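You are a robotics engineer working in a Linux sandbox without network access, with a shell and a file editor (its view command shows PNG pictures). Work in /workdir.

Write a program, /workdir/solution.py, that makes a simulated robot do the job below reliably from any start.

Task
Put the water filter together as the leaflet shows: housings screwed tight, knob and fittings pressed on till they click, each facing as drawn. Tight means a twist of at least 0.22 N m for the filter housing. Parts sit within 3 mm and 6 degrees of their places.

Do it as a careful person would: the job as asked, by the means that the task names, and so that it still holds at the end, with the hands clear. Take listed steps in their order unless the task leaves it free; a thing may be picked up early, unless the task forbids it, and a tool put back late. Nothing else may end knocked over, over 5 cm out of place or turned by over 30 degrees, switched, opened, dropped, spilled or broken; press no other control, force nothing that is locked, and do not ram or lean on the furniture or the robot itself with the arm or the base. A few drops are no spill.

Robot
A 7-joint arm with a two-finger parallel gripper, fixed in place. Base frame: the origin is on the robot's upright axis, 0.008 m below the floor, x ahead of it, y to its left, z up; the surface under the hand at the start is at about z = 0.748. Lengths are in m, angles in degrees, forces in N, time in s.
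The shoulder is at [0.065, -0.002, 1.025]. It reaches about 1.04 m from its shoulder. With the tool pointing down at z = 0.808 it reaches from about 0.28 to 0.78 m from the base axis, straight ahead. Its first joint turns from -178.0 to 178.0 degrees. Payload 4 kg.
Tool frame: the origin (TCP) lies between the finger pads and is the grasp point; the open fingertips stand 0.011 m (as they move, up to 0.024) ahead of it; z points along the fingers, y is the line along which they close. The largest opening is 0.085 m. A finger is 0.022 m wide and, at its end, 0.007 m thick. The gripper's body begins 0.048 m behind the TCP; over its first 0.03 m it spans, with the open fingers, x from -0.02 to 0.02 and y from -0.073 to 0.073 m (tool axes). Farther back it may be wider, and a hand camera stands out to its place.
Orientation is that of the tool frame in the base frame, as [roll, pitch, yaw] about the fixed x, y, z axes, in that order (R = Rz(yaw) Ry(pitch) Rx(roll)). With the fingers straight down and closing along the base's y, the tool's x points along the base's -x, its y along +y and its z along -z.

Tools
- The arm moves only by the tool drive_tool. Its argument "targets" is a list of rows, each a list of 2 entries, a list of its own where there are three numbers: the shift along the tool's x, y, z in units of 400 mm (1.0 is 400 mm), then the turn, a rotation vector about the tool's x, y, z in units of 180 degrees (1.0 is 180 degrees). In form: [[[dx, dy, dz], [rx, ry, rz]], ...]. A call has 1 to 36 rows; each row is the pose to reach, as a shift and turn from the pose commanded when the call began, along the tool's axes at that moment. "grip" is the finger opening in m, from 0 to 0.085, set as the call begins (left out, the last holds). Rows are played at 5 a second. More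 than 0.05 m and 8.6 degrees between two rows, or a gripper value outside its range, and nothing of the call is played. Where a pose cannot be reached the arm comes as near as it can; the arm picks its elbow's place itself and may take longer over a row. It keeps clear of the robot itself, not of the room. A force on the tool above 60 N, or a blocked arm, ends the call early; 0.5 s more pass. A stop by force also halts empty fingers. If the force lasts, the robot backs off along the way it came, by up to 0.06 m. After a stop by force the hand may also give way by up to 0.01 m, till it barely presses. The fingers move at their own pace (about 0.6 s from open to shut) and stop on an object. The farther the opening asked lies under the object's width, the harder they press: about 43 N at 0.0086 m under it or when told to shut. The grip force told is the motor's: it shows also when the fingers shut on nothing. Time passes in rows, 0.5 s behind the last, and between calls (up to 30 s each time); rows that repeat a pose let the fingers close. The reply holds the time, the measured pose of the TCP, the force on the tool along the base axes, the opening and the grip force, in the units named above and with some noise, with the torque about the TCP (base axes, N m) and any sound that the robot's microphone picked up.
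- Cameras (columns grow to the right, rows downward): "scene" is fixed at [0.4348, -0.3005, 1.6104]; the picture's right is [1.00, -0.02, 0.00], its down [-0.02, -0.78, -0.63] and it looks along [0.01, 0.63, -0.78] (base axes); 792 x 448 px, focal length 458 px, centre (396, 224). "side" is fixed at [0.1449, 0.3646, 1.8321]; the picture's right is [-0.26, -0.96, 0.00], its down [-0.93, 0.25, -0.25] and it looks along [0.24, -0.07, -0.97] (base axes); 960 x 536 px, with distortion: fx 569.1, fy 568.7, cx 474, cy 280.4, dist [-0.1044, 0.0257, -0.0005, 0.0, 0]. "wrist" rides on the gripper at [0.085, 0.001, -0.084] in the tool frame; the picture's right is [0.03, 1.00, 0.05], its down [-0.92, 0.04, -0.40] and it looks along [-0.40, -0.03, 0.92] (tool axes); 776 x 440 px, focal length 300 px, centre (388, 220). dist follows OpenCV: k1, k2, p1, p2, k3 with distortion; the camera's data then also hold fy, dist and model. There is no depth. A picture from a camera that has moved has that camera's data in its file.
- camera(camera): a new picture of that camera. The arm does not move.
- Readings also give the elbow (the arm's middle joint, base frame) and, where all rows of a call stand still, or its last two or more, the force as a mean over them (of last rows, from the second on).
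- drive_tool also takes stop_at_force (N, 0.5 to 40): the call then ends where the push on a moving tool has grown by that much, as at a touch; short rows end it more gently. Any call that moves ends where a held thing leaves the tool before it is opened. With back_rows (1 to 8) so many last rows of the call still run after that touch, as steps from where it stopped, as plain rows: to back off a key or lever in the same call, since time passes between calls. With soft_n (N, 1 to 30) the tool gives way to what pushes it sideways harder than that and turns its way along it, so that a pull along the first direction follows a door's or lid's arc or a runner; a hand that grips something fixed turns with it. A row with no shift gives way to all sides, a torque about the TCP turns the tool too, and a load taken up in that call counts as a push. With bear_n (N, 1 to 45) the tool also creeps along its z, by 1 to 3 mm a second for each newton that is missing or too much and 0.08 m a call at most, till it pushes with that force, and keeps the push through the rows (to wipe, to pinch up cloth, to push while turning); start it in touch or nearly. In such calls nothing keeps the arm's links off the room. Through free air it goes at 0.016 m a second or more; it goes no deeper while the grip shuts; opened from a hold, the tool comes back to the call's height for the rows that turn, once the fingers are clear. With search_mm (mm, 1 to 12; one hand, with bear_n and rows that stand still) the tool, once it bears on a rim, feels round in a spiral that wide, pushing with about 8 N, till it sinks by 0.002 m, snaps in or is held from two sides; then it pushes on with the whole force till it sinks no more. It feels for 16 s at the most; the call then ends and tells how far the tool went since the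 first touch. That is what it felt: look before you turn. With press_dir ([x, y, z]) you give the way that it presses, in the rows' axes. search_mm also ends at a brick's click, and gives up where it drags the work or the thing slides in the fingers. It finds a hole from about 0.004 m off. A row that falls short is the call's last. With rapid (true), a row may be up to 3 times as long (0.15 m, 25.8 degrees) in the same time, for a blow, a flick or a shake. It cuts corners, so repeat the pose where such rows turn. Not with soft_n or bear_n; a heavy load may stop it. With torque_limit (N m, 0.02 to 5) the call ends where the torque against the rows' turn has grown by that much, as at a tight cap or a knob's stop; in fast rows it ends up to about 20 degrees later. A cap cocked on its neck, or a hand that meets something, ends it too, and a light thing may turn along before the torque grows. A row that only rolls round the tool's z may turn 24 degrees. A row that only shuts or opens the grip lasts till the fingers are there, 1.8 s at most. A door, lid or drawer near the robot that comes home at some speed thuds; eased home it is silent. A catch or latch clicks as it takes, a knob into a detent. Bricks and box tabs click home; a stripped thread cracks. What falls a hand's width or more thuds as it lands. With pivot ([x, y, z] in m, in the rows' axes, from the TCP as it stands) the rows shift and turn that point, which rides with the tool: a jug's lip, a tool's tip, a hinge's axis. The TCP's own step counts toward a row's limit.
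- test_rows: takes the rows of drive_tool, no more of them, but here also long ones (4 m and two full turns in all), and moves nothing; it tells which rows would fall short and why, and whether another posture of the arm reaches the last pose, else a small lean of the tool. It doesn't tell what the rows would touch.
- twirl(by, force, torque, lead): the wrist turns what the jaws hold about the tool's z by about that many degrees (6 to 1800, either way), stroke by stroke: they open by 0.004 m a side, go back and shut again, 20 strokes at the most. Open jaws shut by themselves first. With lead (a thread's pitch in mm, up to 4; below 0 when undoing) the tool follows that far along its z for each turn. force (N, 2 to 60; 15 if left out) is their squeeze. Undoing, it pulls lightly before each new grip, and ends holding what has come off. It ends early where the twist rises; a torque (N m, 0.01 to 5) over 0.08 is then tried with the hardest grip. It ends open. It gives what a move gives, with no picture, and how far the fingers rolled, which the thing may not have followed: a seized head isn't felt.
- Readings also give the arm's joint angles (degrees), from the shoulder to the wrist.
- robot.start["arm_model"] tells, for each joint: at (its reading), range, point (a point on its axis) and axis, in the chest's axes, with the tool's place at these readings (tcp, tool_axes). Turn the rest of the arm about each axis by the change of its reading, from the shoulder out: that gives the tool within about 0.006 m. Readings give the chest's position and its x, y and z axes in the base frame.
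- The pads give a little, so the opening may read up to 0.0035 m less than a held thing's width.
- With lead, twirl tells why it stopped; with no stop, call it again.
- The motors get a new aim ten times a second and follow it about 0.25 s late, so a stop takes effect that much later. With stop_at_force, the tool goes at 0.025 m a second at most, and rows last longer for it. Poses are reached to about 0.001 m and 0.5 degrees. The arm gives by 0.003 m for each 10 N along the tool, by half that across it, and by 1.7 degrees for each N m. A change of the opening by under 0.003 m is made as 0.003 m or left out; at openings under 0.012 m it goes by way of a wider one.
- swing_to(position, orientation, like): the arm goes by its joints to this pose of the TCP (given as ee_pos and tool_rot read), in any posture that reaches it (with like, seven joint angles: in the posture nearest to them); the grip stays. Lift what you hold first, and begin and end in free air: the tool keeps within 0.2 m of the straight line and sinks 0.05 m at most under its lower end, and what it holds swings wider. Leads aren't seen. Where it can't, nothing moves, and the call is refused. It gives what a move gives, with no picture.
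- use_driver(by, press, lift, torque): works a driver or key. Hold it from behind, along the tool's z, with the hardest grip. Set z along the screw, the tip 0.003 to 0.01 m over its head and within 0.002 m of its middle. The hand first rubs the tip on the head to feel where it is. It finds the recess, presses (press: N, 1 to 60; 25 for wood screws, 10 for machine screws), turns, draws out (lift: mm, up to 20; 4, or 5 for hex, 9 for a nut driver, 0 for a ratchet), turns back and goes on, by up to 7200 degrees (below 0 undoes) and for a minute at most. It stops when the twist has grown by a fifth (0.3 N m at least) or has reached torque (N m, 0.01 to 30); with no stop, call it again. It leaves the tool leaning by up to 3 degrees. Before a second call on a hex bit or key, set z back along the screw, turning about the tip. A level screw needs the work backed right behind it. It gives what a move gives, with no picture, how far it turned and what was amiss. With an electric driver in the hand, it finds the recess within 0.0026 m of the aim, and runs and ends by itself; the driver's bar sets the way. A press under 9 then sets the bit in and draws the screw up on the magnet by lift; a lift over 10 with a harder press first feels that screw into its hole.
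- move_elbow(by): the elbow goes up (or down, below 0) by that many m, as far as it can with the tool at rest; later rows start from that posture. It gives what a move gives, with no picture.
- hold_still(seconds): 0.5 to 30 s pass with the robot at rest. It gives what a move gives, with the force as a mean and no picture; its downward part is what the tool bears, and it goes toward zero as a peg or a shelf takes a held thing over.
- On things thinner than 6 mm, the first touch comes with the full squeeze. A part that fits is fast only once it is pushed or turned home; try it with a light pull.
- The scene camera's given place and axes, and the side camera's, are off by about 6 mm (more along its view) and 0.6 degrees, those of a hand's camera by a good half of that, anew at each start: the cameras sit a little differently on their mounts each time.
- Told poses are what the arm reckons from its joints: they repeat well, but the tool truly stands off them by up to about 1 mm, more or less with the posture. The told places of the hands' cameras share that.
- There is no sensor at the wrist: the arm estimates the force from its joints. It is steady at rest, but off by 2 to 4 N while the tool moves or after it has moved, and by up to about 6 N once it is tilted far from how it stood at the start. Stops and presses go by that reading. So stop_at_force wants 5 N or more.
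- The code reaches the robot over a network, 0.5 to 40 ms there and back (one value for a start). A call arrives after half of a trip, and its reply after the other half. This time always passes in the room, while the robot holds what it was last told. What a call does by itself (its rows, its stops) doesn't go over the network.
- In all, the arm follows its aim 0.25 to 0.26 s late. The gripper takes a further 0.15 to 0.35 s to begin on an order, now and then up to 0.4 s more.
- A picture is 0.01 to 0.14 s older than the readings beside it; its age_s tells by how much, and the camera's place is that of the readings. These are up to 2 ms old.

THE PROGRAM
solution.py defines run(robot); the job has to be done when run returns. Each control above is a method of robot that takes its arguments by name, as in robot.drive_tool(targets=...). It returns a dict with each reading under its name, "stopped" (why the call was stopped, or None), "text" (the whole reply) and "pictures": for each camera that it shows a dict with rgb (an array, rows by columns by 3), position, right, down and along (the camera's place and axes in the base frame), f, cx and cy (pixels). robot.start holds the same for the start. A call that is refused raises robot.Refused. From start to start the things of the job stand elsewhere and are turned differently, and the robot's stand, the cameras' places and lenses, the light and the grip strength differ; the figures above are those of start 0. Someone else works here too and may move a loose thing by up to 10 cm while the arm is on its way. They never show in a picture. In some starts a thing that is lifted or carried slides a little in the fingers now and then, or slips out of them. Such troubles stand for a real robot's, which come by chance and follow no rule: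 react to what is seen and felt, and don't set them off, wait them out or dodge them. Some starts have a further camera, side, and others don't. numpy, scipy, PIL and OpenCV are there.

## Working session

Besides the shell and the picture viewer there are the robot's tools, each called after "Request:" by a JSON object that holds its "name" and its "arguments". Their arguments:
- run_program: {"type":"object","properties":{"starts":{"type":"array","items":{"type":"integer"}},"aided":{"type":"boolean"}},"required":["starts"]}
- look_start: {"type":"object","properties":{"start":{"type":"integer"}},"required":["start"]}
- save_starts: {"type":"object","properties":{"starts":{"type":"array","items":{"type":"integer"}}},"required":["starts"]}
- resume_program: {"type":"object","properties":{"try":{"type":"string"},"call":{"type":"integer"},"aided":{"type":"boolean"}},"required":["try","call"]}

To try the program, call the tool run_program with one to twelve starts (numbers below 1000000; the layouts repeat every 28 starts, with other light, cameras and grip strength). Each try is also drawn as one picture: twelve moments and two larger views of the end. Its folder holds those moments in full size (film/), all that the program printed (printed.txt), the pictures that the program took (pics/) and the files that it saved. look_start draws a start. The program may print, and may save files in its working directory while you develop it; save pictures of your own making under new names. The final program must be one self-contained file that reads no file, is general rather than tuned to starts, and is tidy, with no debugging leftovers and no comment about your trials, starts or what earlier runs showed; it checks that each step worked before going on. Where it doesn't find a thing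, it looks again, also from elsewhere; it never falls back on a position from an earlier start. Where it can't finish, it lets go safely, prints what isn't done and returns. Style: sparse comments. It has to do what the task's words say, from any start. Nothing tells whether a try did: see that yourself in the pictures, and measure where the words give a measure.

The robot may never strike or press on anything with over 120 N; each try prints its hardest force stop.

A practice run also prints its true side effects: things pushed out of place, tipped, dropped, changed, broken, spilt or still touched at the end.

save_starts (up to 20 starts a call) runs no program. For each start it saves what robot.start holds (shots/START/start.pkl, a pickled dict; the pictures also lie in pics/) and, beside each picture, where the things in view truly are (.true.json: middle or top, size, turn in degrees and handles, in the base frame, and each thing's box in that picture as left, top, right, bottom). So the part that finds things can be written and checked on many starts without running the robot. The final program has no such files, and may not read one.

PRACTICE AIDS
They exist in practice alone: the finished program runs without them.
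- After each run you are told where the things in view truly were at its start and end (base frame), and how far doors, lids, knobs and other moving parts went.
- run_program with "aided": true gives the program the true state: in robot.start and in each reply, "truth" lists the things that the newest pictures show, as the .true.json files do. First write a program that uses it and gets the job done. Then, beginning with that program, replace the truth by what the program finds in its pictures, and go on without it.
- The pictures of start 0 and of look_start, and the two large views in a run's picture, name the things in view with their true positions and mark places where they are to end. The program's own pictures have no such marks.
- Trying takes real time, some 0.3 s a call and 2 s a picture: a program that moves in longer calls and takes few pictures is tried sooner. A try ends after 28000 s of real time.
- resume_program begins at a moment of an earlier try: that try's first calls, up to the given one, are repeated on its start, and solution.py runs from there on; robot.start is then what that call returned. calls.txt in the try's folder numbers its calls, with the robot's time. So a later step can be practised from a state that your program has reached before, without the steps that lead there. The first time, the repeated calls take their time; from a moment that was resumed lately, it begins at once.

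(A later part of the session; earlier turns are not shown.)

```bash
cd /workdir && cat loc.py sec.sh t28.py fz2.py rep.py | cut -c1-200
```

```text
# loc.py run name : the story of one step, places in the base's frame
from dev import *
import re
run=sys.argv[1]; c=offline(run).cell; on=False; out=[]
for l in open(f'runs/{run}/log.txt'):
    w=l.split()
    if l[0]!=' ' and ' call ' in l: on=re.search(sys.argv[2],l); out+=['\n'+l.strip()]*bool(on); continue
    if not on or not w: continue
    m=re.match(r' +\((-?\d+),(-?\d+),([\d.]+) y(-?\d+) t([\d.]+)\)',l)
    if m: out.append('(%d,%d,%d t%d)'%(*c.base.local(np.array(m.groups()[:3],float)/1000),float(m.group(5))))
    elif re.match(r'  [a-z][a-z ]* \[.*\] \d+$',l): out.append('\n '+w[0][:3]+l[l.index('['):].strip().replace(' ','').replace('0.','.'))
    elif w[0]=='plan': out.append('plan'+w[1]+'/'+l.split('(')[1].split(',')[1].strip()+'A'*(l.count('(')>3))
    elif w[0]=='look': out.append('L%s=%s'%(w[1],w[-1][1:]))
    elif w[0]=='dial': out.append('d%s:%s'%(w[1],w[2])) if len(sys.argv)>4 else 0
    elif w[0]=='grip': out.append('w'+w[w.index('w')+1])
    elif w[0]=='touch': out.append('touch'+w[1])
    elif w[0]=='set': out.append('set'+w[2])
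    elif w[0]=='down': out.append('.')
    elif w[0]=='MISHAP': out.append('!'+''.join(w[-2:]))
print('\n'.join(' '.join(out).replace(' .','.').split('\n')[1:int(sys.argv[3])+2]))
awk -v k="call $2\$" '/^[a-z].* call /{p=($0~k)} p' runs/$1/log.txt | sed 's/ stopped in row.*touch/ t/; s/ e 0.0 0.0 0.0//' | cut -c1-130
from dev import *
def crop(v,p,r=0.03,size=200):
    c=v.project(np.array(p)/1000.); s=size/(2*r*v.focal[0]/np.linalg.norm(v.eye-np.array(p)/1000))
    M=np.array([[-s,0,size/2+s*c[0]],[0,-s,size/2+s*c[1]]])
    im=cv2.warpAffine((255*(v.rgb[:,:,::-1]/255)**0.8).astype(np.uint8),M,(size,size),flags=cv2.INTER_CUBIC)
    cv2.putText(im,str(v.tag),(3,14),0,0.45,(0,255,255),1); return im
def sheet(rows,r=0.03,size=200):
    out=[]
    for run,p,idx in rows:
        V=rviews(run)[0]; out.append([crop(V[i],p,r,size) for i in idx])
    n=max(map(len,out))
    cv2.imwrite('v/z.png',np.vstack([np.hstack(o+[o[0]*0]*(n-len(o))) for o in out]))
if __name__=='__main__':
    sheet([('029_start10',(759,114,770),(260,261,262,263,268)),('029_start13',(728,173,770),(403,404,405,406,411)),('029_start14',(751,153,760),(202,203,204,205,210)),('029_start15',(645,407,750),(254
def lsheet(rows,**k):
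    sheet([(r,offline(r).cell.base.world(p)*1000,i) for r,p,i in rows],**k)

_carry = Job.carry
_drops = {}
def carry(self, step):
    key = (step.kind.name, tuple(step.at)); n = _drops.get(key, 0); _drops[key] = n + 1
    rng = np.random.default_rng([SEED, n, len(self.todo), int(self.cell.base.p[0] * 1000)])
    if rng.random() < PROB.get(step.kind.name[-4:], PROB['']) - n:
        a = self.arm
        full = max(self.cell.cloud(with_base=True)[:, 2].max() + 0.02, self.cell.base.world(UP * (step.mouth + 20))[2]) - self.carried.skin[:, 2].min()
        h = min(1, rng.uniform(0.2, 1.5)) * full
        self.rise(a.p[2] + h - 0.01, self.carried.p)
        self.check_hold()
        self.last_seen = self.carried.p
        v = unit((self.cell.base.p - a.p) * [1, 1, 0]) * rng.choice([0.001, 0.008]) + UP * 0.004
        a.play([(a.aim_p + v * k, a.aim_R) for k in (1, 2, 3)], grip=self.held.width + 0.012)
        log('  DROP', round(h, 3), _C[0])
        self.let_go(); self.robot.hold_still(seconds=1.0); calls(self)
        raise Mishap('dropped')
    _carry(self, step)
Job.carry = carry
_asm0 = Job.assemble
_print = print
def print(*a): log('  PRINT', *a)
def assemble(self, step):
    try: _asm0(self, step)
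    except Failure as f:
        log('  FAILURE', f, _C[0]); _print('FAILURE', f)
        if self.held:
            with suppress(Mishap): self.set_down(self.taken_from)
        mine = [p for p in self.cell.loose if p.kind is step.kind]
        if len(mine) >= sum(s.kind is step.kind for s in self.todo): self.cell.loose.remove(mine[-1])
        self.last_seen = None
        if step.kind is CORE: self.todo.remove(STEPS[13])
Job.assemble = assemble
SEED = 2; PROB = {'': 0.25, 'ring': 0.5, 'sing': 0.4, 'core': 1, 'knob': 2, 'lbow': 1, 'auge': 1, 'pout': 1}
# rep.py RUN : one compact line for each start and step
import sys,glob,re
for d in sorted(glob.glob(f'runs/{sys.argv[1]}*'),key=lambda d:int(d.split('start')[1])):
    L=open(d+'/log.txt').read().split('\n'); steps=[]; head=[]
    for l in L:
        if re.match(r'[a-z ]+ [\d.]+ call \d+',l): steps.append([l])
        elif steps: steps[-1].append(l)
        else: head.append(l)
    print('##',d[5:],head[0][:48] if head else '',open(d+'/printed.txt').read().strip().replace('\n',' | ')[-260:])
    out=[]
    for s in steps:
        g=lambda k:[l.strip() for l in s if l.strip().startswith(k)]
        w=s[0].split(); o=(w[0][:3] if 'cartr' in s[0] else w[-4][:3])+'@'+w[-1]
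        n=len(g('down')); o+=' d%d'%n if n>1 else ''
        if g('ring push'): o+=' push%d'%(len(g('ring push'))//2)
        if g('push'): o+=' F'+','.join(l.split(' F ')[1].split()[2].split('.')[0]+('c' if 'snap' in l else '') for l in g('push'))
        t=[l.split() for l in s if re.match(r' +\d+ T ',l)]
        if t: o+=' %s°'%t[-1][0]+(' '+g('twist')[-1][6:] if g('twist') else '')
        o+=''.join(' s'+'/'.join(l.split()[2:]) for l in g('slide'))+''.join(' sq'+l.split()[1] for l in g('square'))+''.join(' '+l for l in g('tube') if float(l.split()[1])<.65)+''.join(' '+l for l i
        q=[float(l.split()[-1]) for l in g('look')]
        if q and min(q)<.62: o+=' look%.2f'%min(q)
        for c in g('check'):
            v=[float(x) for x in re.split('[,/]',c.split()[2])]; q=float(c.split()[-1])
            if q<.5 or max(map(abs,v[:3]))>2.2 or max(map(abs,v[3:]))>2.5: o+=' ['+c[6:]+']'
        if g('truth') and g('check'):
            t=g('truth')[-1]; tilt=int(t.split('tilt')[1].split()[0])
            if tilt>1 or w[-4] in('housing','elbow','gauge','core'): o+=' {'+('y'+t.split('yaw')[1].split()[0]+' ' if w[-4] in('elbow','gauge') else '')+('t%d '%tilt if tilt else '')+'z'+t.split('[')[
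        o+=''.join(' !'+l[7:] for l in g('MISHAP'))+' DOUBT'*len(g('DOUBT'))+' refused'*len(g('refused'))
        if ' ' in o: out.append(o)
    print('; '.join(out))
```

Request:
{"name": "run_program", "arguments": {"starts": [1028,1029,1030,1031,1032,1033]}}

```text
start 1028: the program ran to its end; ended at 1065 s after 634 calls; force stops 0; side effects: none; picture: runs/047_start1028/film.png
truly, at the start (base frame, m): filter base middle [0.429, 0.376, 0.758], turned -38.0 degrees; sealing ring middle [0.304, 0.792, 0.76], turned -148.0 degrees; core tube middle [0.181, 0.734, 0.81], turned -166.0 degrees; white sediment cartridge middle [0.183, 0.598, 0.805], turned 78.0 degrees; sealing ring middle [0.351, 0.711, 0.76], turned -126.0 degrees; core tube middle [0.233, 0.664, 0.81], turned 56.0 degrees; black carbon cartridge middle [0.204, 0.513, 0.805], turned -170.0 degrees; sealing ring middle [0.395, 0.642, 0.76], turned -130.0 degrees; core tube middle [0.274, 0.587, 0.81], turned 5.0 degrees; orange ceramic cartridge middle [0.149, 0.663, 0.805], turned -128.0 degrees; valve core middle [0.621, 0.152, 0.771], turned 151.0 degrees; filter housing middle [0.493, 0.136, 0.812], turned 78.0 degrees; filter housing middle [0.53, 0.066, 0.812], turned -158.0 degrees; filter housing middle [0.595, -0.015, 0.812], turned -51.0 degrees; hose elbow middle [0.675, 0.256, 0.776], turned -57.0 degrees; pressure gauge middle [0.599, 0.208, 0.787], turned -57.0 degrees
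truly, at the end (base frame, m): filter base middle [0.43, 0.376, 0.758], turned -38.0 degrees; sealing ring middle [0.517, 0.345, 0.766], turned 165.0 degrees; core tube middle [0.518, 0.345, 0.824], turned 16.0 degrees; white sediment cartridge middle [0.379, 0.454, 0.818], turned -161.0 degrees; sealing ring middle [0.449, 0.399, 0.766], turned -1.0 degrees; core tube middle [0.448, 0.399, 0.824], turned -52.0 degrees; black carbon cartridge middle [0.448, 0.4, 0.818], turned 102.0 degrees; sealing ring middle [0.379, 0.453, 0.766], turned 24.0 degrees; core tube middle [0.379, 0.453, 0.824], turned -177.0 degrees; orange ceramic cartridge middle [0.518, 0.346, 0.818], turned 134.0 degrees; valve core middle [0.437, 0.314, 0.787], turned -78.0 degrees; filter housing middle [0.379, 0.453, 0.831], turned -8.0 degrees; filter housing middle [0.448, 0.399, 0.831], turned -105.0 degrees; filter housing middle [0.517, 0.345, 0.831], turned -8.0 degrees; hose elbow middle [0.3, 0.422, 0.79], turned -41.0 degrees; pressure gauge middle [0.368, 0.368, 0.801], turned -38.0 degrees
The water filter is put together.

start 1029: the program ran to its end; ended at 1014 s after 605 calls; force stops 0; side effects: none; picture: runs/047_start1029/film.png
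truly, at the start (base frame, m): filter base middle [0.297, 0.476, 0.76], turned -21.0 degrees; sealing ring middle [0.039, 0.833, 0.762], turned 51.0 degrees; core tube middle [-0.016, 0.716, 0.81], turned 168.0 degrees; white sediment cartridge middle [0.023, 0.597, 0.804], turned -109.0 degrees; sealing ring middle [0.115, 0.786, 0.762], turned 62.0 degrees; core tube middle [0.044, 0.684, 0.81], turned -73.0 degrees; black carbon cartridge middle [-0.06, 0.642, 0.804], turned -168.0 degrees; sealing ring middle [0.188, 0.748, 0.762], turned 77.0 degrees; core tube middle [0.125, 0.662, 0.81], turned -36.0 degrees; orange ceramic cartridge middle [0.094, 0.579, 0.804], turned -114.0 degrees; valve core middle [0.576, 0.356, 0.772], turned -66.0 degrees; filter housing middle [0.458, 0.281, 0.811], turned -93.0 degrees; filter housing middle [0.537, 0.23, 0.811], turned 169.0 degrees; filter housing middle [0.612, 0.224, 0.811], turned 95.0 degrees; hose elbow middle [0.579, 0.459, 0.777], turned -33.0 degrees; pressure gauge middle [0.509, 0.375, 0.786], turned -67.0 degrees
truly, at the end (base frame, m): filter base middle [0.298, 0.476, 0.76], turned -21.0 degrees; sealing ring middle [0.386, 0.473, 0.768], turned -20.0 degrees; core tube middle [0.386, 0.473, 0.823], turned 36.0 degrees; white sediment cartridge middle [0.231, 0.533, 0.817], turned 70.0 degrees; sealing ring middle [0.309, 0.503, 0.768], turned -167.0 degrees; core tube middle [0.308, 0.503, 0.823], turned 167.0 degrees; black carbon cartridge middle [0.307, 0.503, 0.817], turned 91.0 degrees; sealing ring middle [0.23, 0.533, 0.768], turned -63.0 degrees; core tube middle [0.231, 0.532, 0.823], turned 143.0 degrees; orange ceramic cartridge middle [0.386, 0.473, 0.817], turned 169.0 degrees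; valve core middle [0.322, 0.422, 0.787], turned 161.0 degrees; filter housing middle [0.231, 0.532, 0.829], turned -123.0 degrees; filter housing middle [0.308, 0.503, 0.829], turned -41.0 degrees; filter housing middle [0.386, 0.473, 0.829], turned -136.0 degrees; hose elbow middle [0.167, 0.481, 0.79], turned -20.0 degrees; pressure gauge middle [0.245, 0.452, 0.801], turned -21.0 degrees
The water filter is put together.

start 1030: the program ran to its end; ended at 1206 s after 675 calls; force stops 0; side effects: none; picture: runs/047_start1030/film.png
truly, at the start (base frame, m): filter base middle [0.323, 0.484, 0.753], turned -45.0 degrees; sealing ring middle [0.104, 0.833, 0.755], turned -126.0 degrees; core tube middle [0.017, 0.727, 0.802], turned 166.0 degrees; white sediment cartridge middle [0.109, 0.575, 0.796], turned 113.0 degrees; sealing ring middle [0.166, 0.772, 0.755], turned -132.0 degrees; core tube middle [0.075, 0.689, 0.802], turned 136.0 degrees; black carbon cartridge middle [0.025, 0.627, 0.796], turned 103.0 degrees; sealing ring middle [0.225, 0.719, 0.755], turned 23.0 degrees; core tube middle [0.125, 0.621, 0.802], turned 49.0 degrees; orange ceramic cartridge middle [-0.057, 0.689, 0.796], turned -162.0 degrees; valve core middle [0.626, 0.305, 0.767], turned 58.0 degrees; filter housing middle [0.51, 0.261, 0.803], turned -155.0 degrees; filter housing middle [0.579, 0.211, 0.803], turned 1.0 degrees; filter housing middle [0.647, 0.159, 0.803], turned 155.0 degrees; hose elbow middle [0.604, 0.417, 0.769], turned -32.0 degrees; pressure gauge middle [0.546, 0.327, 0.778], turned 106.0 degrees
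truly, at the end (base frame, m): filter base middle [0.323, 0.485, 0.753], turned -45.0 degrees; sealing ring middle [0.4, 0.447, 0.761], turned -37.0 degrees; core tube middle [0.4, 0.446, 0.815], turned -56.0 degrees; white sediment cartridge middle [0.284, 0.563, 0.809], turned -91.0 degrees; sealing ring middle [0.342, 0.504, 0.761], turned -114.0 degrees; core tube middle [0.342, 0.504, 0.815], turned -58.0 degrees; black carbon cartridge middle [0.342, 0.504, 0.809], turned -112.0 degrees; sealing ring middle [0.285, 0.561, 0.761], turned 71.0 degrees; core tube middle [0.284, 0.562, 0.815], turned -155.0 degrees; orange ceramic cartridge middle [0.401, 0.446, 0.809], turned -107.0 degrees; valve core middle [0.322, 0.427, 0.78], turned 173.0 degrees; filter housing middle [0.342, 0.504, 0.821], turned 147.0 degrees; filter housing middle [0.285, 0.562, 0.821], turned -47.0 degrees; filter housing middle [0.4, 0.447, 0.821], turned 76.0 degrees; hose elbow middle [0.208, 0.542, 0.783], turned -46.0 degrees; pressure gauge middle [0.265, 0.485, 0.793], turned -45.0 degrees
filter housing: it slipped from the fingers
The water filter is put together.

start 1031: the program ran to its end; ended at 1493 s after 816 calls; force stops 0; side effects: none; picture: runs/047_start1031/film.png
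truly, at the start (base frame, m): filter base middle [0.381, 0.394, 0.772], turned -69.0 degrees; sealing ring middle [0.297, 0.781, 0.774], turned -148.0 degrees; core tube middle [0.182, 0.706, 0.821], turned 172.0 degrees; white sediment cartridge middle [0.146, 0.608, 0.815], turned -122.0 degrees; sealing ring middle [0.331, 0.713, 0.774], turned -169.0 degrees; core tube middle [0.267, 0.652, 0.821], turned -46.0 degrees; black carbon cartridge middle [0.133, 0.657, 0.815], turned -80.0 degrees; sealing ring middle [0.379, 0.64, 0.774], turned -129.0 degrees; core tube middle [0.275, 0.6, 0.821], turned 0.0 degrees; orange ceramic cartridge middle [0.222, 0.551, 0.815], turned -13.0 degrees; valve core middle [0.678, 0.16, 0.786], turned 46.0 degrees; filter housing middle [0.529, 0.119, 0.822], turned -60.0 degrees; filter housing middle [0.582, 0.068, 0.822], turned 172.0 degrees; filter housing middle [0.663, 0.044, 0.822], turned 158.0 degrees; hose elbow middle [0.68, 0.273, 0.789], turned -44.0 degrees; pressure gauge middle [0.621, 0.189, 0.797], turned -155.0 degrees
truly, at the end (base frame, m): filter base middle [0.384, 0.397, 0.772], turned -72.0 degrees; sealing ring middle [0.41, 0.405, 0.78], turned -92.0 degrees; core tube middle [0.435, 0.328, 0.834], turned -61.0 degrees; white sediment cartridge middle [0.386, 0.482, 0.828], turned -44.0 degrees; sealing ring middle [0.436, 0.329, 0.78], turned 12.0 degrees; core tube middle [0.385, 0.483, 0.834], turned 53.0 degrees; black carbon cartridge middle [0.411, 0.405, 0.828], turned 49.0 degrees; sealing ring middle [0.385, 0.483, 0.78], turned -89.0 degrees; core tube middle [0.411, 0.405, 0.834], turned 137.0 degrees; orange ceramic cartridge middle [0.435, 0.328, 0.828], turned 126.0 degrees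; valve core middle [0.358, 0.346, 0.799], turned 124.0 degrees; filter housing middle [0.41, 0.405, 0.84], turned 135.0 degrees; filter housing middle [0.385, 0.483, 0.84], turned 66.0 degrees; filter housing middle [0.435, 0.328, 0.84], turned -10.0 degrees; hose elbow middle [0.308, 0.5, 0.802], turned -72.0 degrees; pressure gauge middle [0.333, 0.423, 0.812], turned -73.0 degrees
sealing ring: the grip missed it
sealing ring: the grip missed it
hose elbow: it slipped from the fingers
hose elbow: the grip missed it
The water filter is put together.

start 1032: the program ran to its end; ended at 1041 s after 598 calls; force stops 0; side effects: none; picture: runs/047_start1032/film.png
truly, at the start (base frame, m): filter base middle [0.431, 0.414, 0.762], turned -62.0 degrees; sealing ring middle [0.234, 0.777, 0.764], turned -159.0 degrees; core tube middle [0.164, 0.675, 0.813], turned -95.0 degrees; white sediment cartridge middle [0.176, 0.558, 0.807], turned 176.0 degrees; sealing ring middle [0.29, 0.716, 0.764], turned 42.0 degrees; core tube middle [0.196, 0.62, 0.813], turned -46.0 degrees; black carbon cartridge middle [0.226, 0.522, 0.807], turned -72.0 degrees; sealing ring middle [0.356, 0.653, 0.764], turned 45.0 degrees; core tube middle [0.288, 0.572, 0.813], turned -164.0 degrees; orange ceramic cartridge middle [0.083, 0.622, 0.807], turned -89.0 degrees; valve core middle [0.682, 0.16, 0.774], turned -62.0 degrees; filter housing middle [0.542, 0.185, 0.814], turned -95.0 degrees; filter housing middle [0.595, 0.132, 0.814], turned -104.0 degrees; filter housing middle [0.63, 0.027, 0.814], turned -16.0 degrees; hose elbow middle [0.719, 0.296, 0.779], turned -60.0 degrees; pressure gauge middle [0.643, 0.253, 0.79], turned -60.0 degrees
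truly, at the end (base frame, m): filter base middle [0.431, 0.415, 0.762], turned -62.0 degrees; sealing ring middle [0.497, 0.354, 0.77], turned -33.0 degrees; core tube middle [0.456, 0.429, 0.826], turned 58.0 degrees; white sediment cartridge middle [0.416, 0.503, 0.821], turned -125.0 degrees; sealing ring middle [0.416, 0.503, 0.77], turned 74.0 degrees; core tube middle [0.496, 0.354, 0.826], turned 101.0 degrees; black carbon cartridge middle [0.457, 0.429, 0.821], turned 76.0 degrees; sealing ring middle [0.456, 0.429, 0.77], turned 108.0 degrees; core tube middle [0.416, 0.504, 0.826], turned 3.0 degrees; orange ceramic cartridge middle [0.497, 0.355, 0.821], turned 50.0 degrees; valve core middle [0.413, 0.358, 0.79], turned 59.0 degrees; filter housing middle [0.416, 0.504, 0.833], turned 83.0 degrees; filter housing middle [0.456, 0.429, 0.833], turned 36.0 degrees; filter housing middle [0.496, 0.354, 0.833], turned 123.0 degrees; hose elbow middle [0.333, 0.507, 0.793], turned -63.0 degrees; pressure gauge middle [0.373, 0.433, 0.804], turned -62.0 degrees
The water filter is put together.

start 1033: the program ran to its end; ended at 1093 s after 620 calls; force stops 0; side effects: none; picture: runs/047_start1033/film.png
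truly, at the start (base frame, m): filter base middle [0.331, 0.469, 0.761], turned -51.0 degrees; sealing ring middle [0.116, 0.831, 0.764], turned -106.0 degrees; core tube middle [0.025, 0.737, 0.814], turned 124.0 degrees; white sediment cartridge middle [0.052, 0.609, 0.808], turned 165.0 degrees; sealing ring middle [0.184, 0.764, 0.764], turned 29.0 degrees; core tube middle [0.111, 0.693, 0.814], turned 179.0 degrees; black carbon cartridge middle [0.075, 0.557, 0.808], turned -139.0 degrees; sealing ring middle [0.247, 0.703, 0.764], turned 72.0 degrees; core tube middle [0.15, 0.611, 0.814], turned 75.0 degrees; orange ceramic cartridge middle [-0.02, 0.655, 0.808], turned -80.0 degrees; valve core middle [0.626, 0.263, 0.774], turned 54.0 degrees; filter housing middle [0.468, 0.267, 0.815], turned -170.0 degrees; filter housing middle [0.547, 0.218, 0.815], turned 16.0 degrees; filter housing middle [0.605, 0.149, 0.815], turned 102.0 degrees; hose elbow middle [0.615, 0.406, 0.779], turned -41.0 degrees; pressure gauge middle [0.555, 0.34, 0.79], turned -41.0 degrees
truly, at the end (base frame, m): filter base middle [0.33, 0.471, 0.761], turned -51.0 degrees; sealing ring middle [0.408, 0.422, 0.77], turned 40.0 degrees; core tube middle [0.408, 0.422, 0.827], turned -138.0 degrees; white sediment cartridge middle [0.299, 0.557, 0.822], turned -156.0 degrees; sealing ring middle [0.353, 0.49, 0.77], turned -138.0 degrees; core tube middle [0.353, 0.489, 0.827], turned -34.0 degrees; black carbon cartridge middle [0.354, 0.489, 0.822], turned 15.0 degrees; sealing ring middle [0.299, 0.556, 0.77], turned 125.0 degrees; core tube middle [0.299, 0.557, 0.827], turned -136.0 degrees; orange ceramic cartridge middle [0.408, 0.421, 0.822], turned 59.0 degrees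; valve core middle [0.323, 0.41, 0.79], turned 152.0 degrees; filter housing middle [0.298, 0.557, 0.834], turned 167.0 degrees; filter housing middle [0.353, 0.489, 0.834], turned -8.0 degrees; filter housing middle [0.408, 0.422, 0.834], turned 69.0 degrees; hose elbow middle [0.215, 0.544, 0.793], turned -52.0 degrees; pressure gauge middle [0.269, 0.477, 0.804], turned -51.0 degrees
sealing ring: it slipped from the fingers
white cartridge: a part beside it has moved
The water filter is put together.
```

View /workdir/runs/047_start1031/film.png

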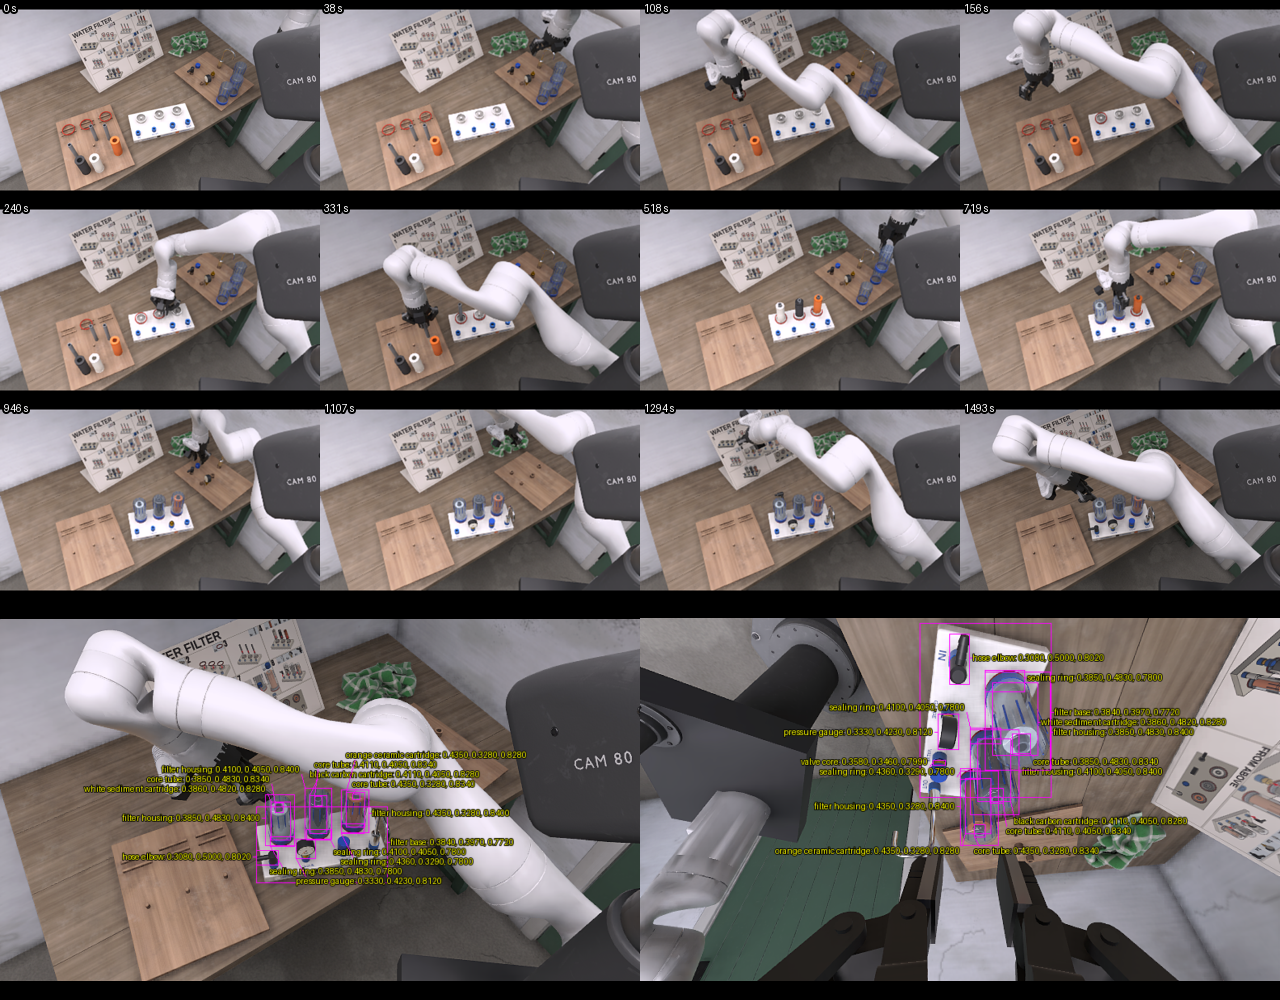

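```bash
cd /workdir && ls runs/047_start1031 runs/047_start1031/film; ls runs/047_start1031/pics | tail -4; ls v | head -50; cat src/d_parts.py | sed -n 1,260p
```

```text
runs/047_start1031:
calls.txt
film
film.png
pics
printed.txt
solution.py

runs/047_start1031/film:
00_0s.png
01_38s.png
02_108s.png
03_156s.png
04_240s.png
05_331s.png
06_518s.png
07_719s.png
08_946s.png
09_1107s.png
10_1294s.png
11_1493s.png
860_wrist.json
860_wrist.png
872_wrist.json
872_wrist.png
a.pkl
a.png
a.txt
b.pkl
b.png
b.txt
fa.pkl
fb.pkl
scene_0.jpg
scene_12.jpg
scene_18.jpg
scene_24.jpg
scene_6.jpg
side_0.jpg
side_12.jpg
side_18.jpg
side_24.jpg
side_6.jpg
wrist_0.jpg
wrist_12.jpg
wrist_18.jpg
wrist_24.jpg
wrist_6.jpg
z.png
z1.png


BOARD_TOP = 14.5


def chain(points, radius):
    return [rod(a, b, radius) for a, b in zip(points, points[1:])]


def circle(radius, z, count):
    return [heading(a) * radius + UP * z for a in np.linspace(0, 360, count + 1)]


def pinches(width, *heights):
    return tuple((z, width) for z in heights)


def hands(yaws, rolls):
    return tuple((yaw, roll) for roll in rolls for yaw in yaws)


@dataclass
class Grip:
    width: float = 0.0
    point: tuple = (0, 0, 0)
    depth: float = 0.0              # from that point to the fingertips
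    axis: tuple = (0, 0, 1)         # along which the part touches the pads
    hands: tuple = ((0, 0),)        # the hand's (yaw, roll) on it, the best first
    slope: float = -5.5             # what a lean of the hand adds to the depth, times its sine
    room: float = 10.0              # how much wider the fingers open
    play: float = 0.45              # how far the part may roll between the pads, in radians


@dataclass(eq=False)
class Kind:
    """A sort of part, in mm from the middle of its foot, facing as it does on the base."""
    name: str
    shape: list
    colour: str
    swatch: list                    # points that show its colour
    grip: Grip
    is_round: bool = True
    rest: float = 0.0               # height of its foot over the board
    rolls: tuple = (0,)             # how it can be turned about its axis when on its side
    fallen_grips: tuple = ()
    pinches: tuple = ()             # (height, width) where it can be taken just to move it
    fallen_shape: tuple = ()        # what shows only when it lies
    collar: float = 0.0             # radius of the holder without which it doesn't stand


def cartridge(colour):
    return Kind(f"{colour} cartridge", [rod(0, 102.5, 17.1, "sab", 7.8, end_radius=17.3)], colour,
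                circle(13.5, 102, 6) + [UP * z for z in (10, 25, 40, 55, 70)], Grip(34.6, (0, 0, 90), 13),
                pinches=pinches(34.6, 52, 30, 74, 8, 96))


NECK = [(0, -y, z) for y, z in ((0, 54), (0, 112), (0.9, 121), (4.5, 129.3), (11.2, 135.8), (19.4, 139.9),
                                (28.5, 141.2), (38, 141), (48, 138.6), (54.6, 131.2), (56.3, 121), (56.2, 104))]
RING_HANDS = tuple((yaw, side * roll) for roll in (10, 0, 16, 22) for yaw, side in ((0, -1), (180, 1)))
RING = Kind("sealing ring", chain(circle(25.25, 2.4, 24), 2.25), "red", circle(25.2, 2.4, 12),
            Grip(4.7, (0, 25.2, 2.4), 3.6, (1, 0, 0), RING_HANDS, slope=0), rest=7.3, rolls=())
TUBE = Kind("core tube", [rod(0, 113, 7.35, "sabh", 4.9)], "grey", [UP * z for z in range(8, 108, 11)],
            Grip(14.6, (0, 0, 100), 16), pinches=pinches(14.6, 56, 32, 80, 8, 104))
CARTRIDGES = [cartridge(colour) for colour in ("white", "black", "orange")]
HOUSING = Kind("filter housing", [rod(0, 14.6, 27.15, "sabh", 23.35)], "blue", circle(25.5, 11, 12),
               Grip(53.5, (0, 0, 103), 13), pinches=pinches(53.5, 56, 32, 80, 8, 102),
               fallen_shape=(rod(14.6, 105, 26.75, "s", 26.75),))
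HOUSING_HULL = rod(0, 117, 27.5, "")
CORE = Kind("valve core", [rod(1.2, 14.6, 6.4, "sa"), rod(14.6, 26.4, 9.4, "sb"), rod(26.4, 38.2, 3.7, "sb")], "brass",
            circle(6, 24, 6), Grip(19.4, (0, 0, 23), 5), rest=1.0, collar=12,
            pinches=pinches(19.4, 20.5, 15, 26, 10) + pinches(12.8, 2))
KNOB = Kind("knob", [rod(0, 16, 12.83, "sab"), rod(16, 18.5, 12.83, "b", end_radius=11.15)], "blue", circle(8, 10, 6),
            Grip(25.6, (0, 0, 11), 7), pinches=pinches(25.6, 8, 2, 15))
ELBOW = Kind("hose elbow",
             [rod(1, 15, 4.55, "sa"), rod(15, 42.4, 9.2, "sa"), rod(42.4, 44.7, 9.2, "b", end_radius=6.55),
              rod((-8, 0, 34.3), (-26.6, 0, 34.3), 5.3), rod((-26.6, 0, 34.3), (-34.4, 0, 34.3), 5.7, "sb", end_radius=4.2)],
             "black", [(0, 0, 22), (4, 0, 36), (0, 4, 36), (0, -4, 36)] + [(-x, 0, 34) for x in (12, 18, 24, 30)],
             Grip(18.5, (0, 0, 34), 13, hands=hands((180, 0), (0, 5, -5, 10, -10))), is_round=False, rest=1.5, collar=9.5,
             rolls=(0, -45, -90, -135, 180), pinches=pinches(18.5, 16) + pinches(9.1, 2),
             fallen_grips=(Grip(43.6, (-12.6, 0, 34.3), 14, hands=hands((-90, 90, -83, 83, -97, 97), [0])),
                           Grip(18.5, (0, 0, 34), 13, hands=hands((180, 0), [0]))))
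GAUGE = Kind("pressure gauge",
             [rod(0, 15, 3.35, "sa"), rod(15, 29, 7.8, "sa"), rod((0, -8, 46.5), (0, 8, 46.5), 19.4, "sab"),
              rod((0, -8, 46.5), (0, -9.5, 46.5), 16.8, "b")],
             "grey", [(x, y, z) for x, z in ((-14, 47), (14, 47), (0, 61), (0, 36)) for y in (-4, 4)],
             Grip(39.0, (0, 0, 46.5), 11, (0, 1, 0), hands([-90], (0, 6, -6, 12, -12))), is_round=False, rest=1.0, collar=8.5,
             rolls=(0, 35, -35, 90), pinches=pinches(15.6, 15.5) + pinches(6.7, 2),
             fallen_grips=(Grip(39.0, (0, 0, 46.5), 14, (0, 1, 0), hands((-90, 90), [0])),
                           Grip(17.5, (0, 0, 46.5), 14, hands=hands((0, 180), [0]))))
SPOUT = Kind("spout",
             [rod(0, 14.5, 5.2, ""), rod(14.5, 50.3, 9.6, "sab"), rod(50.3, 54, 9.6, "", end_radius=5)] + chain(NECK, 3.8),
             "chrome", circle(6, 53, 3) + NECK[2:10],
             Grip(8.2, (0, 0, 122), 14, hands=hands((90, -90), (0, 3, -3)), play=0.05), is_round=False, rest=2.0, collar=10,
             rolls=(90, -90), pinches=pinches(19.2, 42, 30, 18, 52), fallen_shape=(rod(0, 14.5, 5.2, "sa"),),
             fallen_grips=(Grip(19.2, (0, 0, 38), 14, hands=hands((0, 180, 6, 174, -6, 186), [0])),))
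RAILS = Kind("rails", [edge for y in (-13.5, 9.5) for z in (0, -RING.rest) for edge in
                       chain([(-32, y, z), (32, y, z), (32, y + 4, z), (-32, y + 4, z), (-32, y, z)], 0)], "", [(0, 0, 0)], Grip())
RAIL_POINTS = [(x, y, z) for x in range(-34, 35, 4) for y in (-13.5, -9.5, 9.5, 13.5) for z in (-0.5, -4)]
BASE = Kind("filter base", PORT_SHAPES + [(*socket[:5], "sh") for socket in SOCKET_SHAPES], "blue",
            [at + point for at in PORTS for point in circle(7, 37, 4)], Grip())
COLOURLESS = ("grey", "black", "white", "chrome")
SEARCH_ORDER = [HOUSING, RING, *CARTRIDGES[::-1], KNOB, CORE, TUBE, SPOUT, ELBOW, GAUGE]


class Part(Body):
    def __init__(self, kind, p, R, scale, grip=None):
        self.kind, self.lying = kind, bool(R[2, 2] < 0.5)
        super().__init__([*kind.shape, *kind.fallen_shape] if self.lying else kind.shape, p, R, scale)
        self.by_tint = kind is RING or (kind is CORE and self.lying)
        self.grip = grip or kind.grip
        self.width = self.grip.width * scale / 1000
        self.opening = self.width + self.grip.room / 1000
        self.radius = self.width / 2 + self.grip.point[1] * scale / 1000

    @property
    def grip_point(self):
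        return self.world(self.grip.point)

    @property
    def hull(self):
        return Body([HOUSING_HULL], self.p, self.R, self.scale) if self.kind is HOUSING else self

    @property
    def skin(self):
        return surface_points(self.hull)

    @property
    def middle(self):
        return (self.skin.min(0) + self.skin.max(0)) / 2

    def overlaps(self, other):
        return np.linalg.norm(self.middle - other.middle) < 0.015 or other.hull.contains(self.skin, 1).mean() > 0.25

    def with_grip(self, grip):
        return Part(self.kind, self.p, self.R, self.scale, grip)

    def end_for_end(self):
        flipped = self.turned(rotvec(heading(bearing(self.R[:, 2]) + 90) * np.pi), self.middle)
        return flipped.with_grip(self.grip)

    def ways_to_take(self):
        """As (cost, part). A fallen tube or cartridge goes by either end, a standing elbow also along its barb."""
        if self.lying and self.kind in (TUBE, *CARTRIDGES):
            return [(0, self), (0, self.end_for_end())]
        if self.lying and self.kind.fallen_grips:
            return [(0, self.with_grip(grip)) for grip in self.kind.fallen_grips]
        return [(0, self)] + [(4, self.with_grip(ELBOW.fallen_grips[0]))] * (self.kind is ELBOW)

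    def ways_to_shift(self):
        """Only to be moved, a fallen part can be taken from above at several places along its axis."""
        if not self.lying:
            return self.ways_to_take()
        above = bearing(self.R[2])
        yaws = [above + side + off for off in ([0] if self.kind.is_round else (0, 20, -20)) for side in (0, 180)]
        return [(0.4 * rank, self.with_grip(Grip(width, (0, 0, z), 9, hands=hands(yaws, [0]), slope=0, room=7)))
                for rank, (z, width) in enumerate(self.kind.pinches)]

    def laid_flat(self):
        """The smallest turn that brings it to rest on a level top."""
        if not self.lying:
            return rotvec(np.cross(self.R[:, 2], UP))
        level = rot_z(bearing(self.R[:, 2]) + 90) @ rotvec([np.pi / 2, 0, 0]) @ rot_z(self.kind.rolls[0])
        return max((level @ rot_z(roll) @ self.R.T for roll in range(0, 360, 2 if self.kind.is_round else 180)), key=np.trace)


def ramp(value, zero, one):
    return np.clip((value - zero) / (one - zero), 0, 1)


def edge_field(view, by_tint=False):
    """Edge strength (0 to 1) times the cosine and sine of twice the edge normal's angle."""
    logs = 3 * np.log(view.tint) if by_tint else np.log(cv2.GaussianBlur(view.rgb, (0, 0), 0.7) + 20)
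    gx, gy = (cv2.Sobel(logs, -1, *order) / 8 for order in ((1, 0), (0, 1)))
    field = np.dstack([(gx * gx - gy * gy).sum(2), 2 * (gx * gy).sum(2)])
    return field / ((gx * gx + gy * gy).sum(2, keepdims=True) + 0.13 ** 2)


class Finder:
    """Looks for parts in a set of views, first by colour and then by outline."""

    def __init__(self, views, white, scale):
        self.views, self.white, self.scale = views, white, scale

    @lru_cache(3)
    def fields(self, by_tint, coarse):
        return [cv2.GaussianBlur(edge_field(view, by_tint), (0, 0), 1.5 if coarse else 0.1) for view in self.views]

    @lru_cache(2)
    def maps(self, kind):
        return [self.colour_map(n, kind.colour) for n in range(len(self.views))]

    def colour_map(self, number, colour):
        rgb = (cv2.GaussianBlur(self.views[number].rgb, (0, 0), 1.0) + 8) / self.white
        red, yellow = np.log(rgb[..., 0] / rgb[..., 1]), np.log(rgb[..., 1] / rgb[..., 2])
        bright = rgb.mean(2) / np.median(rgb[::8, ::8].mean(2))
        grey = ramp(np.abs(red + yellow), 0.3, 0.14) * ramp(np.abs(red - yellow), 0.4, 0.2)
        likeness = {
            "red": lambda: ramp(red - 0.3 * yellow, 0.27, 0.45),
            "orange": lambda: ramp(red + 0.6 * yellow, 0.42, 0.65),
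            "brass": lambda: ramp(yellow, 0.45, 0.8),
            "blue": lambda: ramp(red + yellow, 0.0, -0.4),
            "grey": lambda: grey,
            "black": lambda: grey * ramp(bright, 1.25, 0.85),
            "white": lambda: ramp(np.abs(red + yellow), 0.42, 0.25) * ramp(bright, 0.6, 1.3),
            "chrome": lambda: ramp(red + yellow, -0.1, 0.05) * ramp(
                cv2.GaussianBlur(np.linalg.norm(self.fields(False, False)[number], axis=2), (0, 0), 2.5), 0.1, 0.55),
        }[colour]()
        return cv2.GaussianBlur(likeness.astype(np.float32), (0, 0), 1.0)

    def colour_score(self, maps, part, shifts):
        points = part.world(part.kind.swatch) + shifts[:, None]
        total, weight = 0.0, 0.3
        for view, image in zip(self.views, maps):
            pixels = view.project(points)
            clear = sample(view.clear, pixels)
            total, weight = total + (sample(image, pixels) * clear).mean(1), weight + clear.mean(1)
        return total / weight

    def edge_merit(self, part, coarse=True):
        """The part's outline points, and a function that tells how well moved sets of them lie on edges."""
        outlines = []
        for view, field in zip(self.views, self.fields(part.by_tint and part.lying, coarse)):
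            if sample(view.clear, view.project(part.world(part.kind.swatch))).any():
                points, tangents = part.outline(view, spacing=4 if coarse else 2.5)
                nx, ny = project_edges(view, part, points, tangents)[1].T
                outlines.append((points, np.c_[nx * nx - ny * ny, 2 * nx * ny], view, field))

        def merit(moved):
            total, weight = np.zeros(len(moved)), 0.3
            for points, directions, view, field in outlines:
                pixels, moved = view.project(moved[:, :len(points)]), moved[:, len(points):]
                clear = sample(view.clear, pixels)
                total, weight = total + ((sample(field, pixels) * directions).sum(2) * clear).mean(1), weight + clear.mean(1)
            return total / weight

        return np.vstack([*map(first, outlines), np.zeros((0, 3))]), merit

    def edge_score(self, part, shifts, coarse=False):
        middle = shifts.mean(0)
        points, merit = self.edge_merit(part.at(part.p + middle, part.R), coarse)
        return merit(part.world(points) + shifts[:, None])

    def clutter(self, points):
        seen = [(sample(view.clear, view.project(points)), sample(field, view.project(points)))
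                for view, field in zip(self.views, self.fields(False, False))]
        return np.median([(clear @ np.linalg.norm(edges, axis=1) + 1) / (clear.sum() + 1) for clear, edges in seen])

    def refine(self, part, others):
        if part.kind is RING:
            part, _ = fit_ring(part, self, np.diag([0.012, 0.012, 0.015, 0.5, 0.5, 0])[:5], others)
        else:
            part, _ = fit_part(part, self.views, others, (6, 3, 1.5) if part.lying else (3, 2, 1.5))
        return self.settle(part, np.zeros((1, 3)))

    def spots(self, parts, centre, radius, taken, count):
        """Where the colour of one of these parts stands out most: (shift, the parts in order of likeness)."""
        standing_out = [image - 0.6 * cv2.blur(image, (41, 41)) for image in self.maps(parts[0].kind)]
        cells = grid(radius, 0.004) + centre * [1, 1, 0]
        side = round(len(cells) ** 0.5)
        free = np.linalg.norm((cells - centre)[:, :2], axis=1) < radius
```

```bash
cd /workdir && python loc.py 046_start1025 'valve' 8 | cut -c1-400; echo; python loc.py 046_start1025 'gauge' 30 | cut -c1-300; echo; python loc.py 046_start1027 'valve' 24 | cut -c1-300
```

```text
valve core 1096.3 call 580 plan1.49/8 L108=.86 L109=.85 w20.5 !dropped594 
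 val[.25,.25,.19]113 (251,84,21 t81) !is615 
 val[.15,.15,.15]121 
 val[.25,.25,.24]133 (251,83,18 t72) !is670 
 val[.16,.16,.1]153 
 val[.16,.16,.09]165 
 val[.17,.17,.1]177 
 val[.46,.46,.2]189 (252,84,20 t80) !is828 
 val[.15,.15,.15]197 

pressure gauge 5886.8 call 2400 plan1.29/8 L754=.84 L755=.9 w40.5 !dropped2415 
 pre[.24,.24,.22]767 (142,97,27 t85) plan8.79/102A L772=.28 !was2460 
 pre[.18,.18,.18]784 (189,175,45 t95) plan6.53/56 L785=.34 L786=.2 !was2497 
 pre[.18,.18,.18]798 (156,66,15 t0) plan10.45/0 L799=.23 !was2534 
 pre[.19,.18,.16]811 (-149,-4,31 t85) plan2.17/48 L812=.37 L813=.36 w0.0 !it2574 
 pre[.18,.18,.16]825 (211,319,13 t88) plan10.32/42A L830=.03 !was2619 
 pre[.18,.18,.15]842 (69,281,6 t97) plan12.52/102A L847=.38 L848=.21 !was2667 
 pre[.18,.16,.15]860 
 pre[.22,.16,.16]872 
 pre[.32,.32,.31]884 (116,48,-3 t65) plan2.28/24 L885=.65 L886=.52 w40.8. plan0.54/8 L889=.18 !was2791 
 pre[.22,.2,.18]901 (293,167,50 t93) plan6.47/90A L906=.3 !was2838 
 pre[.19,.17,.17]918 
 pre[.21,.16,.16]930 
 pre[.24,.24,.22]942 (-153,-3,34 t100) plan7.48/56 L947=.37 L948=.36 touch10.3 touch5.0 touch10.9 !it2964 
 pre[.25,.24,.23]960 (-40,-42,29 t0) plan2.2/-8 L961=.33 !was2997 
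 pre[.27,.24,.22]973 (294,166,17 t67) plan6.16/48 L974=.05 !was3032 
 pre[.19,.17,.16]986 (197,308,27 t87) plan10.75/42A L991=.12 !was3077 
 pre[.19,.16,.16]1003 
 pre[.21,.17,.16]1015 (-109,285,19 t92) plan11.67/126A L1020=.29 !was3157 
 pre[.22,.22,.22]1032 (298,166,38 t96) plan5.44/90A L1037=.23 !was3202 
 pre[.2,.19,.18]1049 (-46,-44,29 t0) plan3.2/-8 L1050=.23 !was3236 
 pre[.19,.18,.18]1062 (211,317,14 t88) plan10.65/42A L1067=.0 !was3282 
 pre[.21,.18,.18]1079 (190,173,51 t98) plan6.82/56 L1080=.28 !was3317 
 pre[.19,.17,.15]1092 (153,65,15 t0) plan13.55/-16 L1093=.23 !was3354

valve core 5937.2 call 2701 plan1.44/8 L753=.84 L754=.82 w19.4 !dropped2714 
 val[.22,.22,.22]758 (262,-47,23 t89) plan13.48/102A L763=.8 L764=.58 touch15.9 touch15.9 touch15.9 !it2752 
 val[.18,.18,.09]768 (262,-47,25 t93) plan14.99/102A L773=.6 L774=.62 touch15.6 touch15.3 touch15.5 !it2789 
 val[.21,.21,.2]790 (264,-48,27 t101) plan12.92/-114A L795=.58 L796=.41 touch14.4 touch14.9 touch14.2 !it2862 
 val[.17,.17,.1]800 
 val[.27,.27,.25]812 (263,-47,25 t93) plan15.49/114A L817=.62 L818=.52 touch6.3 touch6.5 w0.0 !it2933 
 val[.32,.29,.29]822 (260,-50,25 t94) 
 pre[.46,.42,.41]822 (159,3,12 t92) plan7.12/90A L827=.59 L828=.54 touch12.1 touch12.2 touch12.3 !it2970 
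 val[.28,.28,.28]832 (259,-57,24 t91) plan8.31/-90A L837=.49 L838=.63 touch11.5 touch10.7 touch11.8 !it3009 
 val[.3,.3,.3]854 (259,-58,25 t92) plan9.2/-78A L859=.67 L860=.68 touch12.7 touch13.0 touch13.2 !it3081 
 val[.31,.31,.3]864 (258,-59,23 t88) plan9.57/90A L869=.52 L870=.72 touch5.5 touch4.9 touch6.0 !it3118 
 val[.3,.3,.16]874 (258,-59,23 t90) plan10.35/66A L879=.62 L880=.75 touch9.1 touch9.5 touch9.1 !it3156 
 val[.31,.31,.13]884 (259,-58,24 t90) plan10.8/90A L889=.48 L890=.69 w0.0 !it3189 
 val[.22,.22,.2]906 (186,-45,10 t92) plan13.17/90A L911=.52 !moved3249 
 val[.25,.25,.18]915 (187,-45,10 t91) 
 hos[.54,.23,.23]915 (251,36,16 t0) plan14.83/90A L920=.52 L921=.78 touch17.5 touch16.7 touch18.3 !it3287 
 val[.24,.24,.18]925 (187,-45,10 t92) plan15.08/-90A L930=.53 L931=.62 touch17.7 touch18.2 touch16.7 !it3327 
 val[.25,.25,.25]935 (187,-44,10 t92) plan15.7/-90A L940=.49 L941=.67 touch17.5 touch18.2 touch16.8 !it3366 
 val[.25,.25,.24]957 (187,-44,10 t91) plan17.09/78A L962=.51 L963=.51 touch13.8 touch14.3 touch13.3 !it3436 
 val[.24,.24,.19]967 (187,-45,9 t91) plan15.9/102A L972=.61 !moved3463 
 val[.26,.25,.25]976 (187,-44,11 t94) 
 pre[.43,.42,.33]976 (157,9,13 t92) plan12.38/40 L981=.66 L982=.59 touch13.5 touch14.3 touch13.2 !it3500 
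 val[.26,.26,.26]986 (187,-44,10 t92) plan11.46/-102A L991=.55 L992=.64 touch14.1 touch13.0 touch13.9 !it3539 
 val[.26,.26,.26]1008 (187,-44,10 t92) 
 spo[.28,.19,.18]1008 (396,-20,16 t4) plan11.95/40 L1013=.54 L1014=.6 touch13.9 touch14.2 touch13.4 !it3610
```

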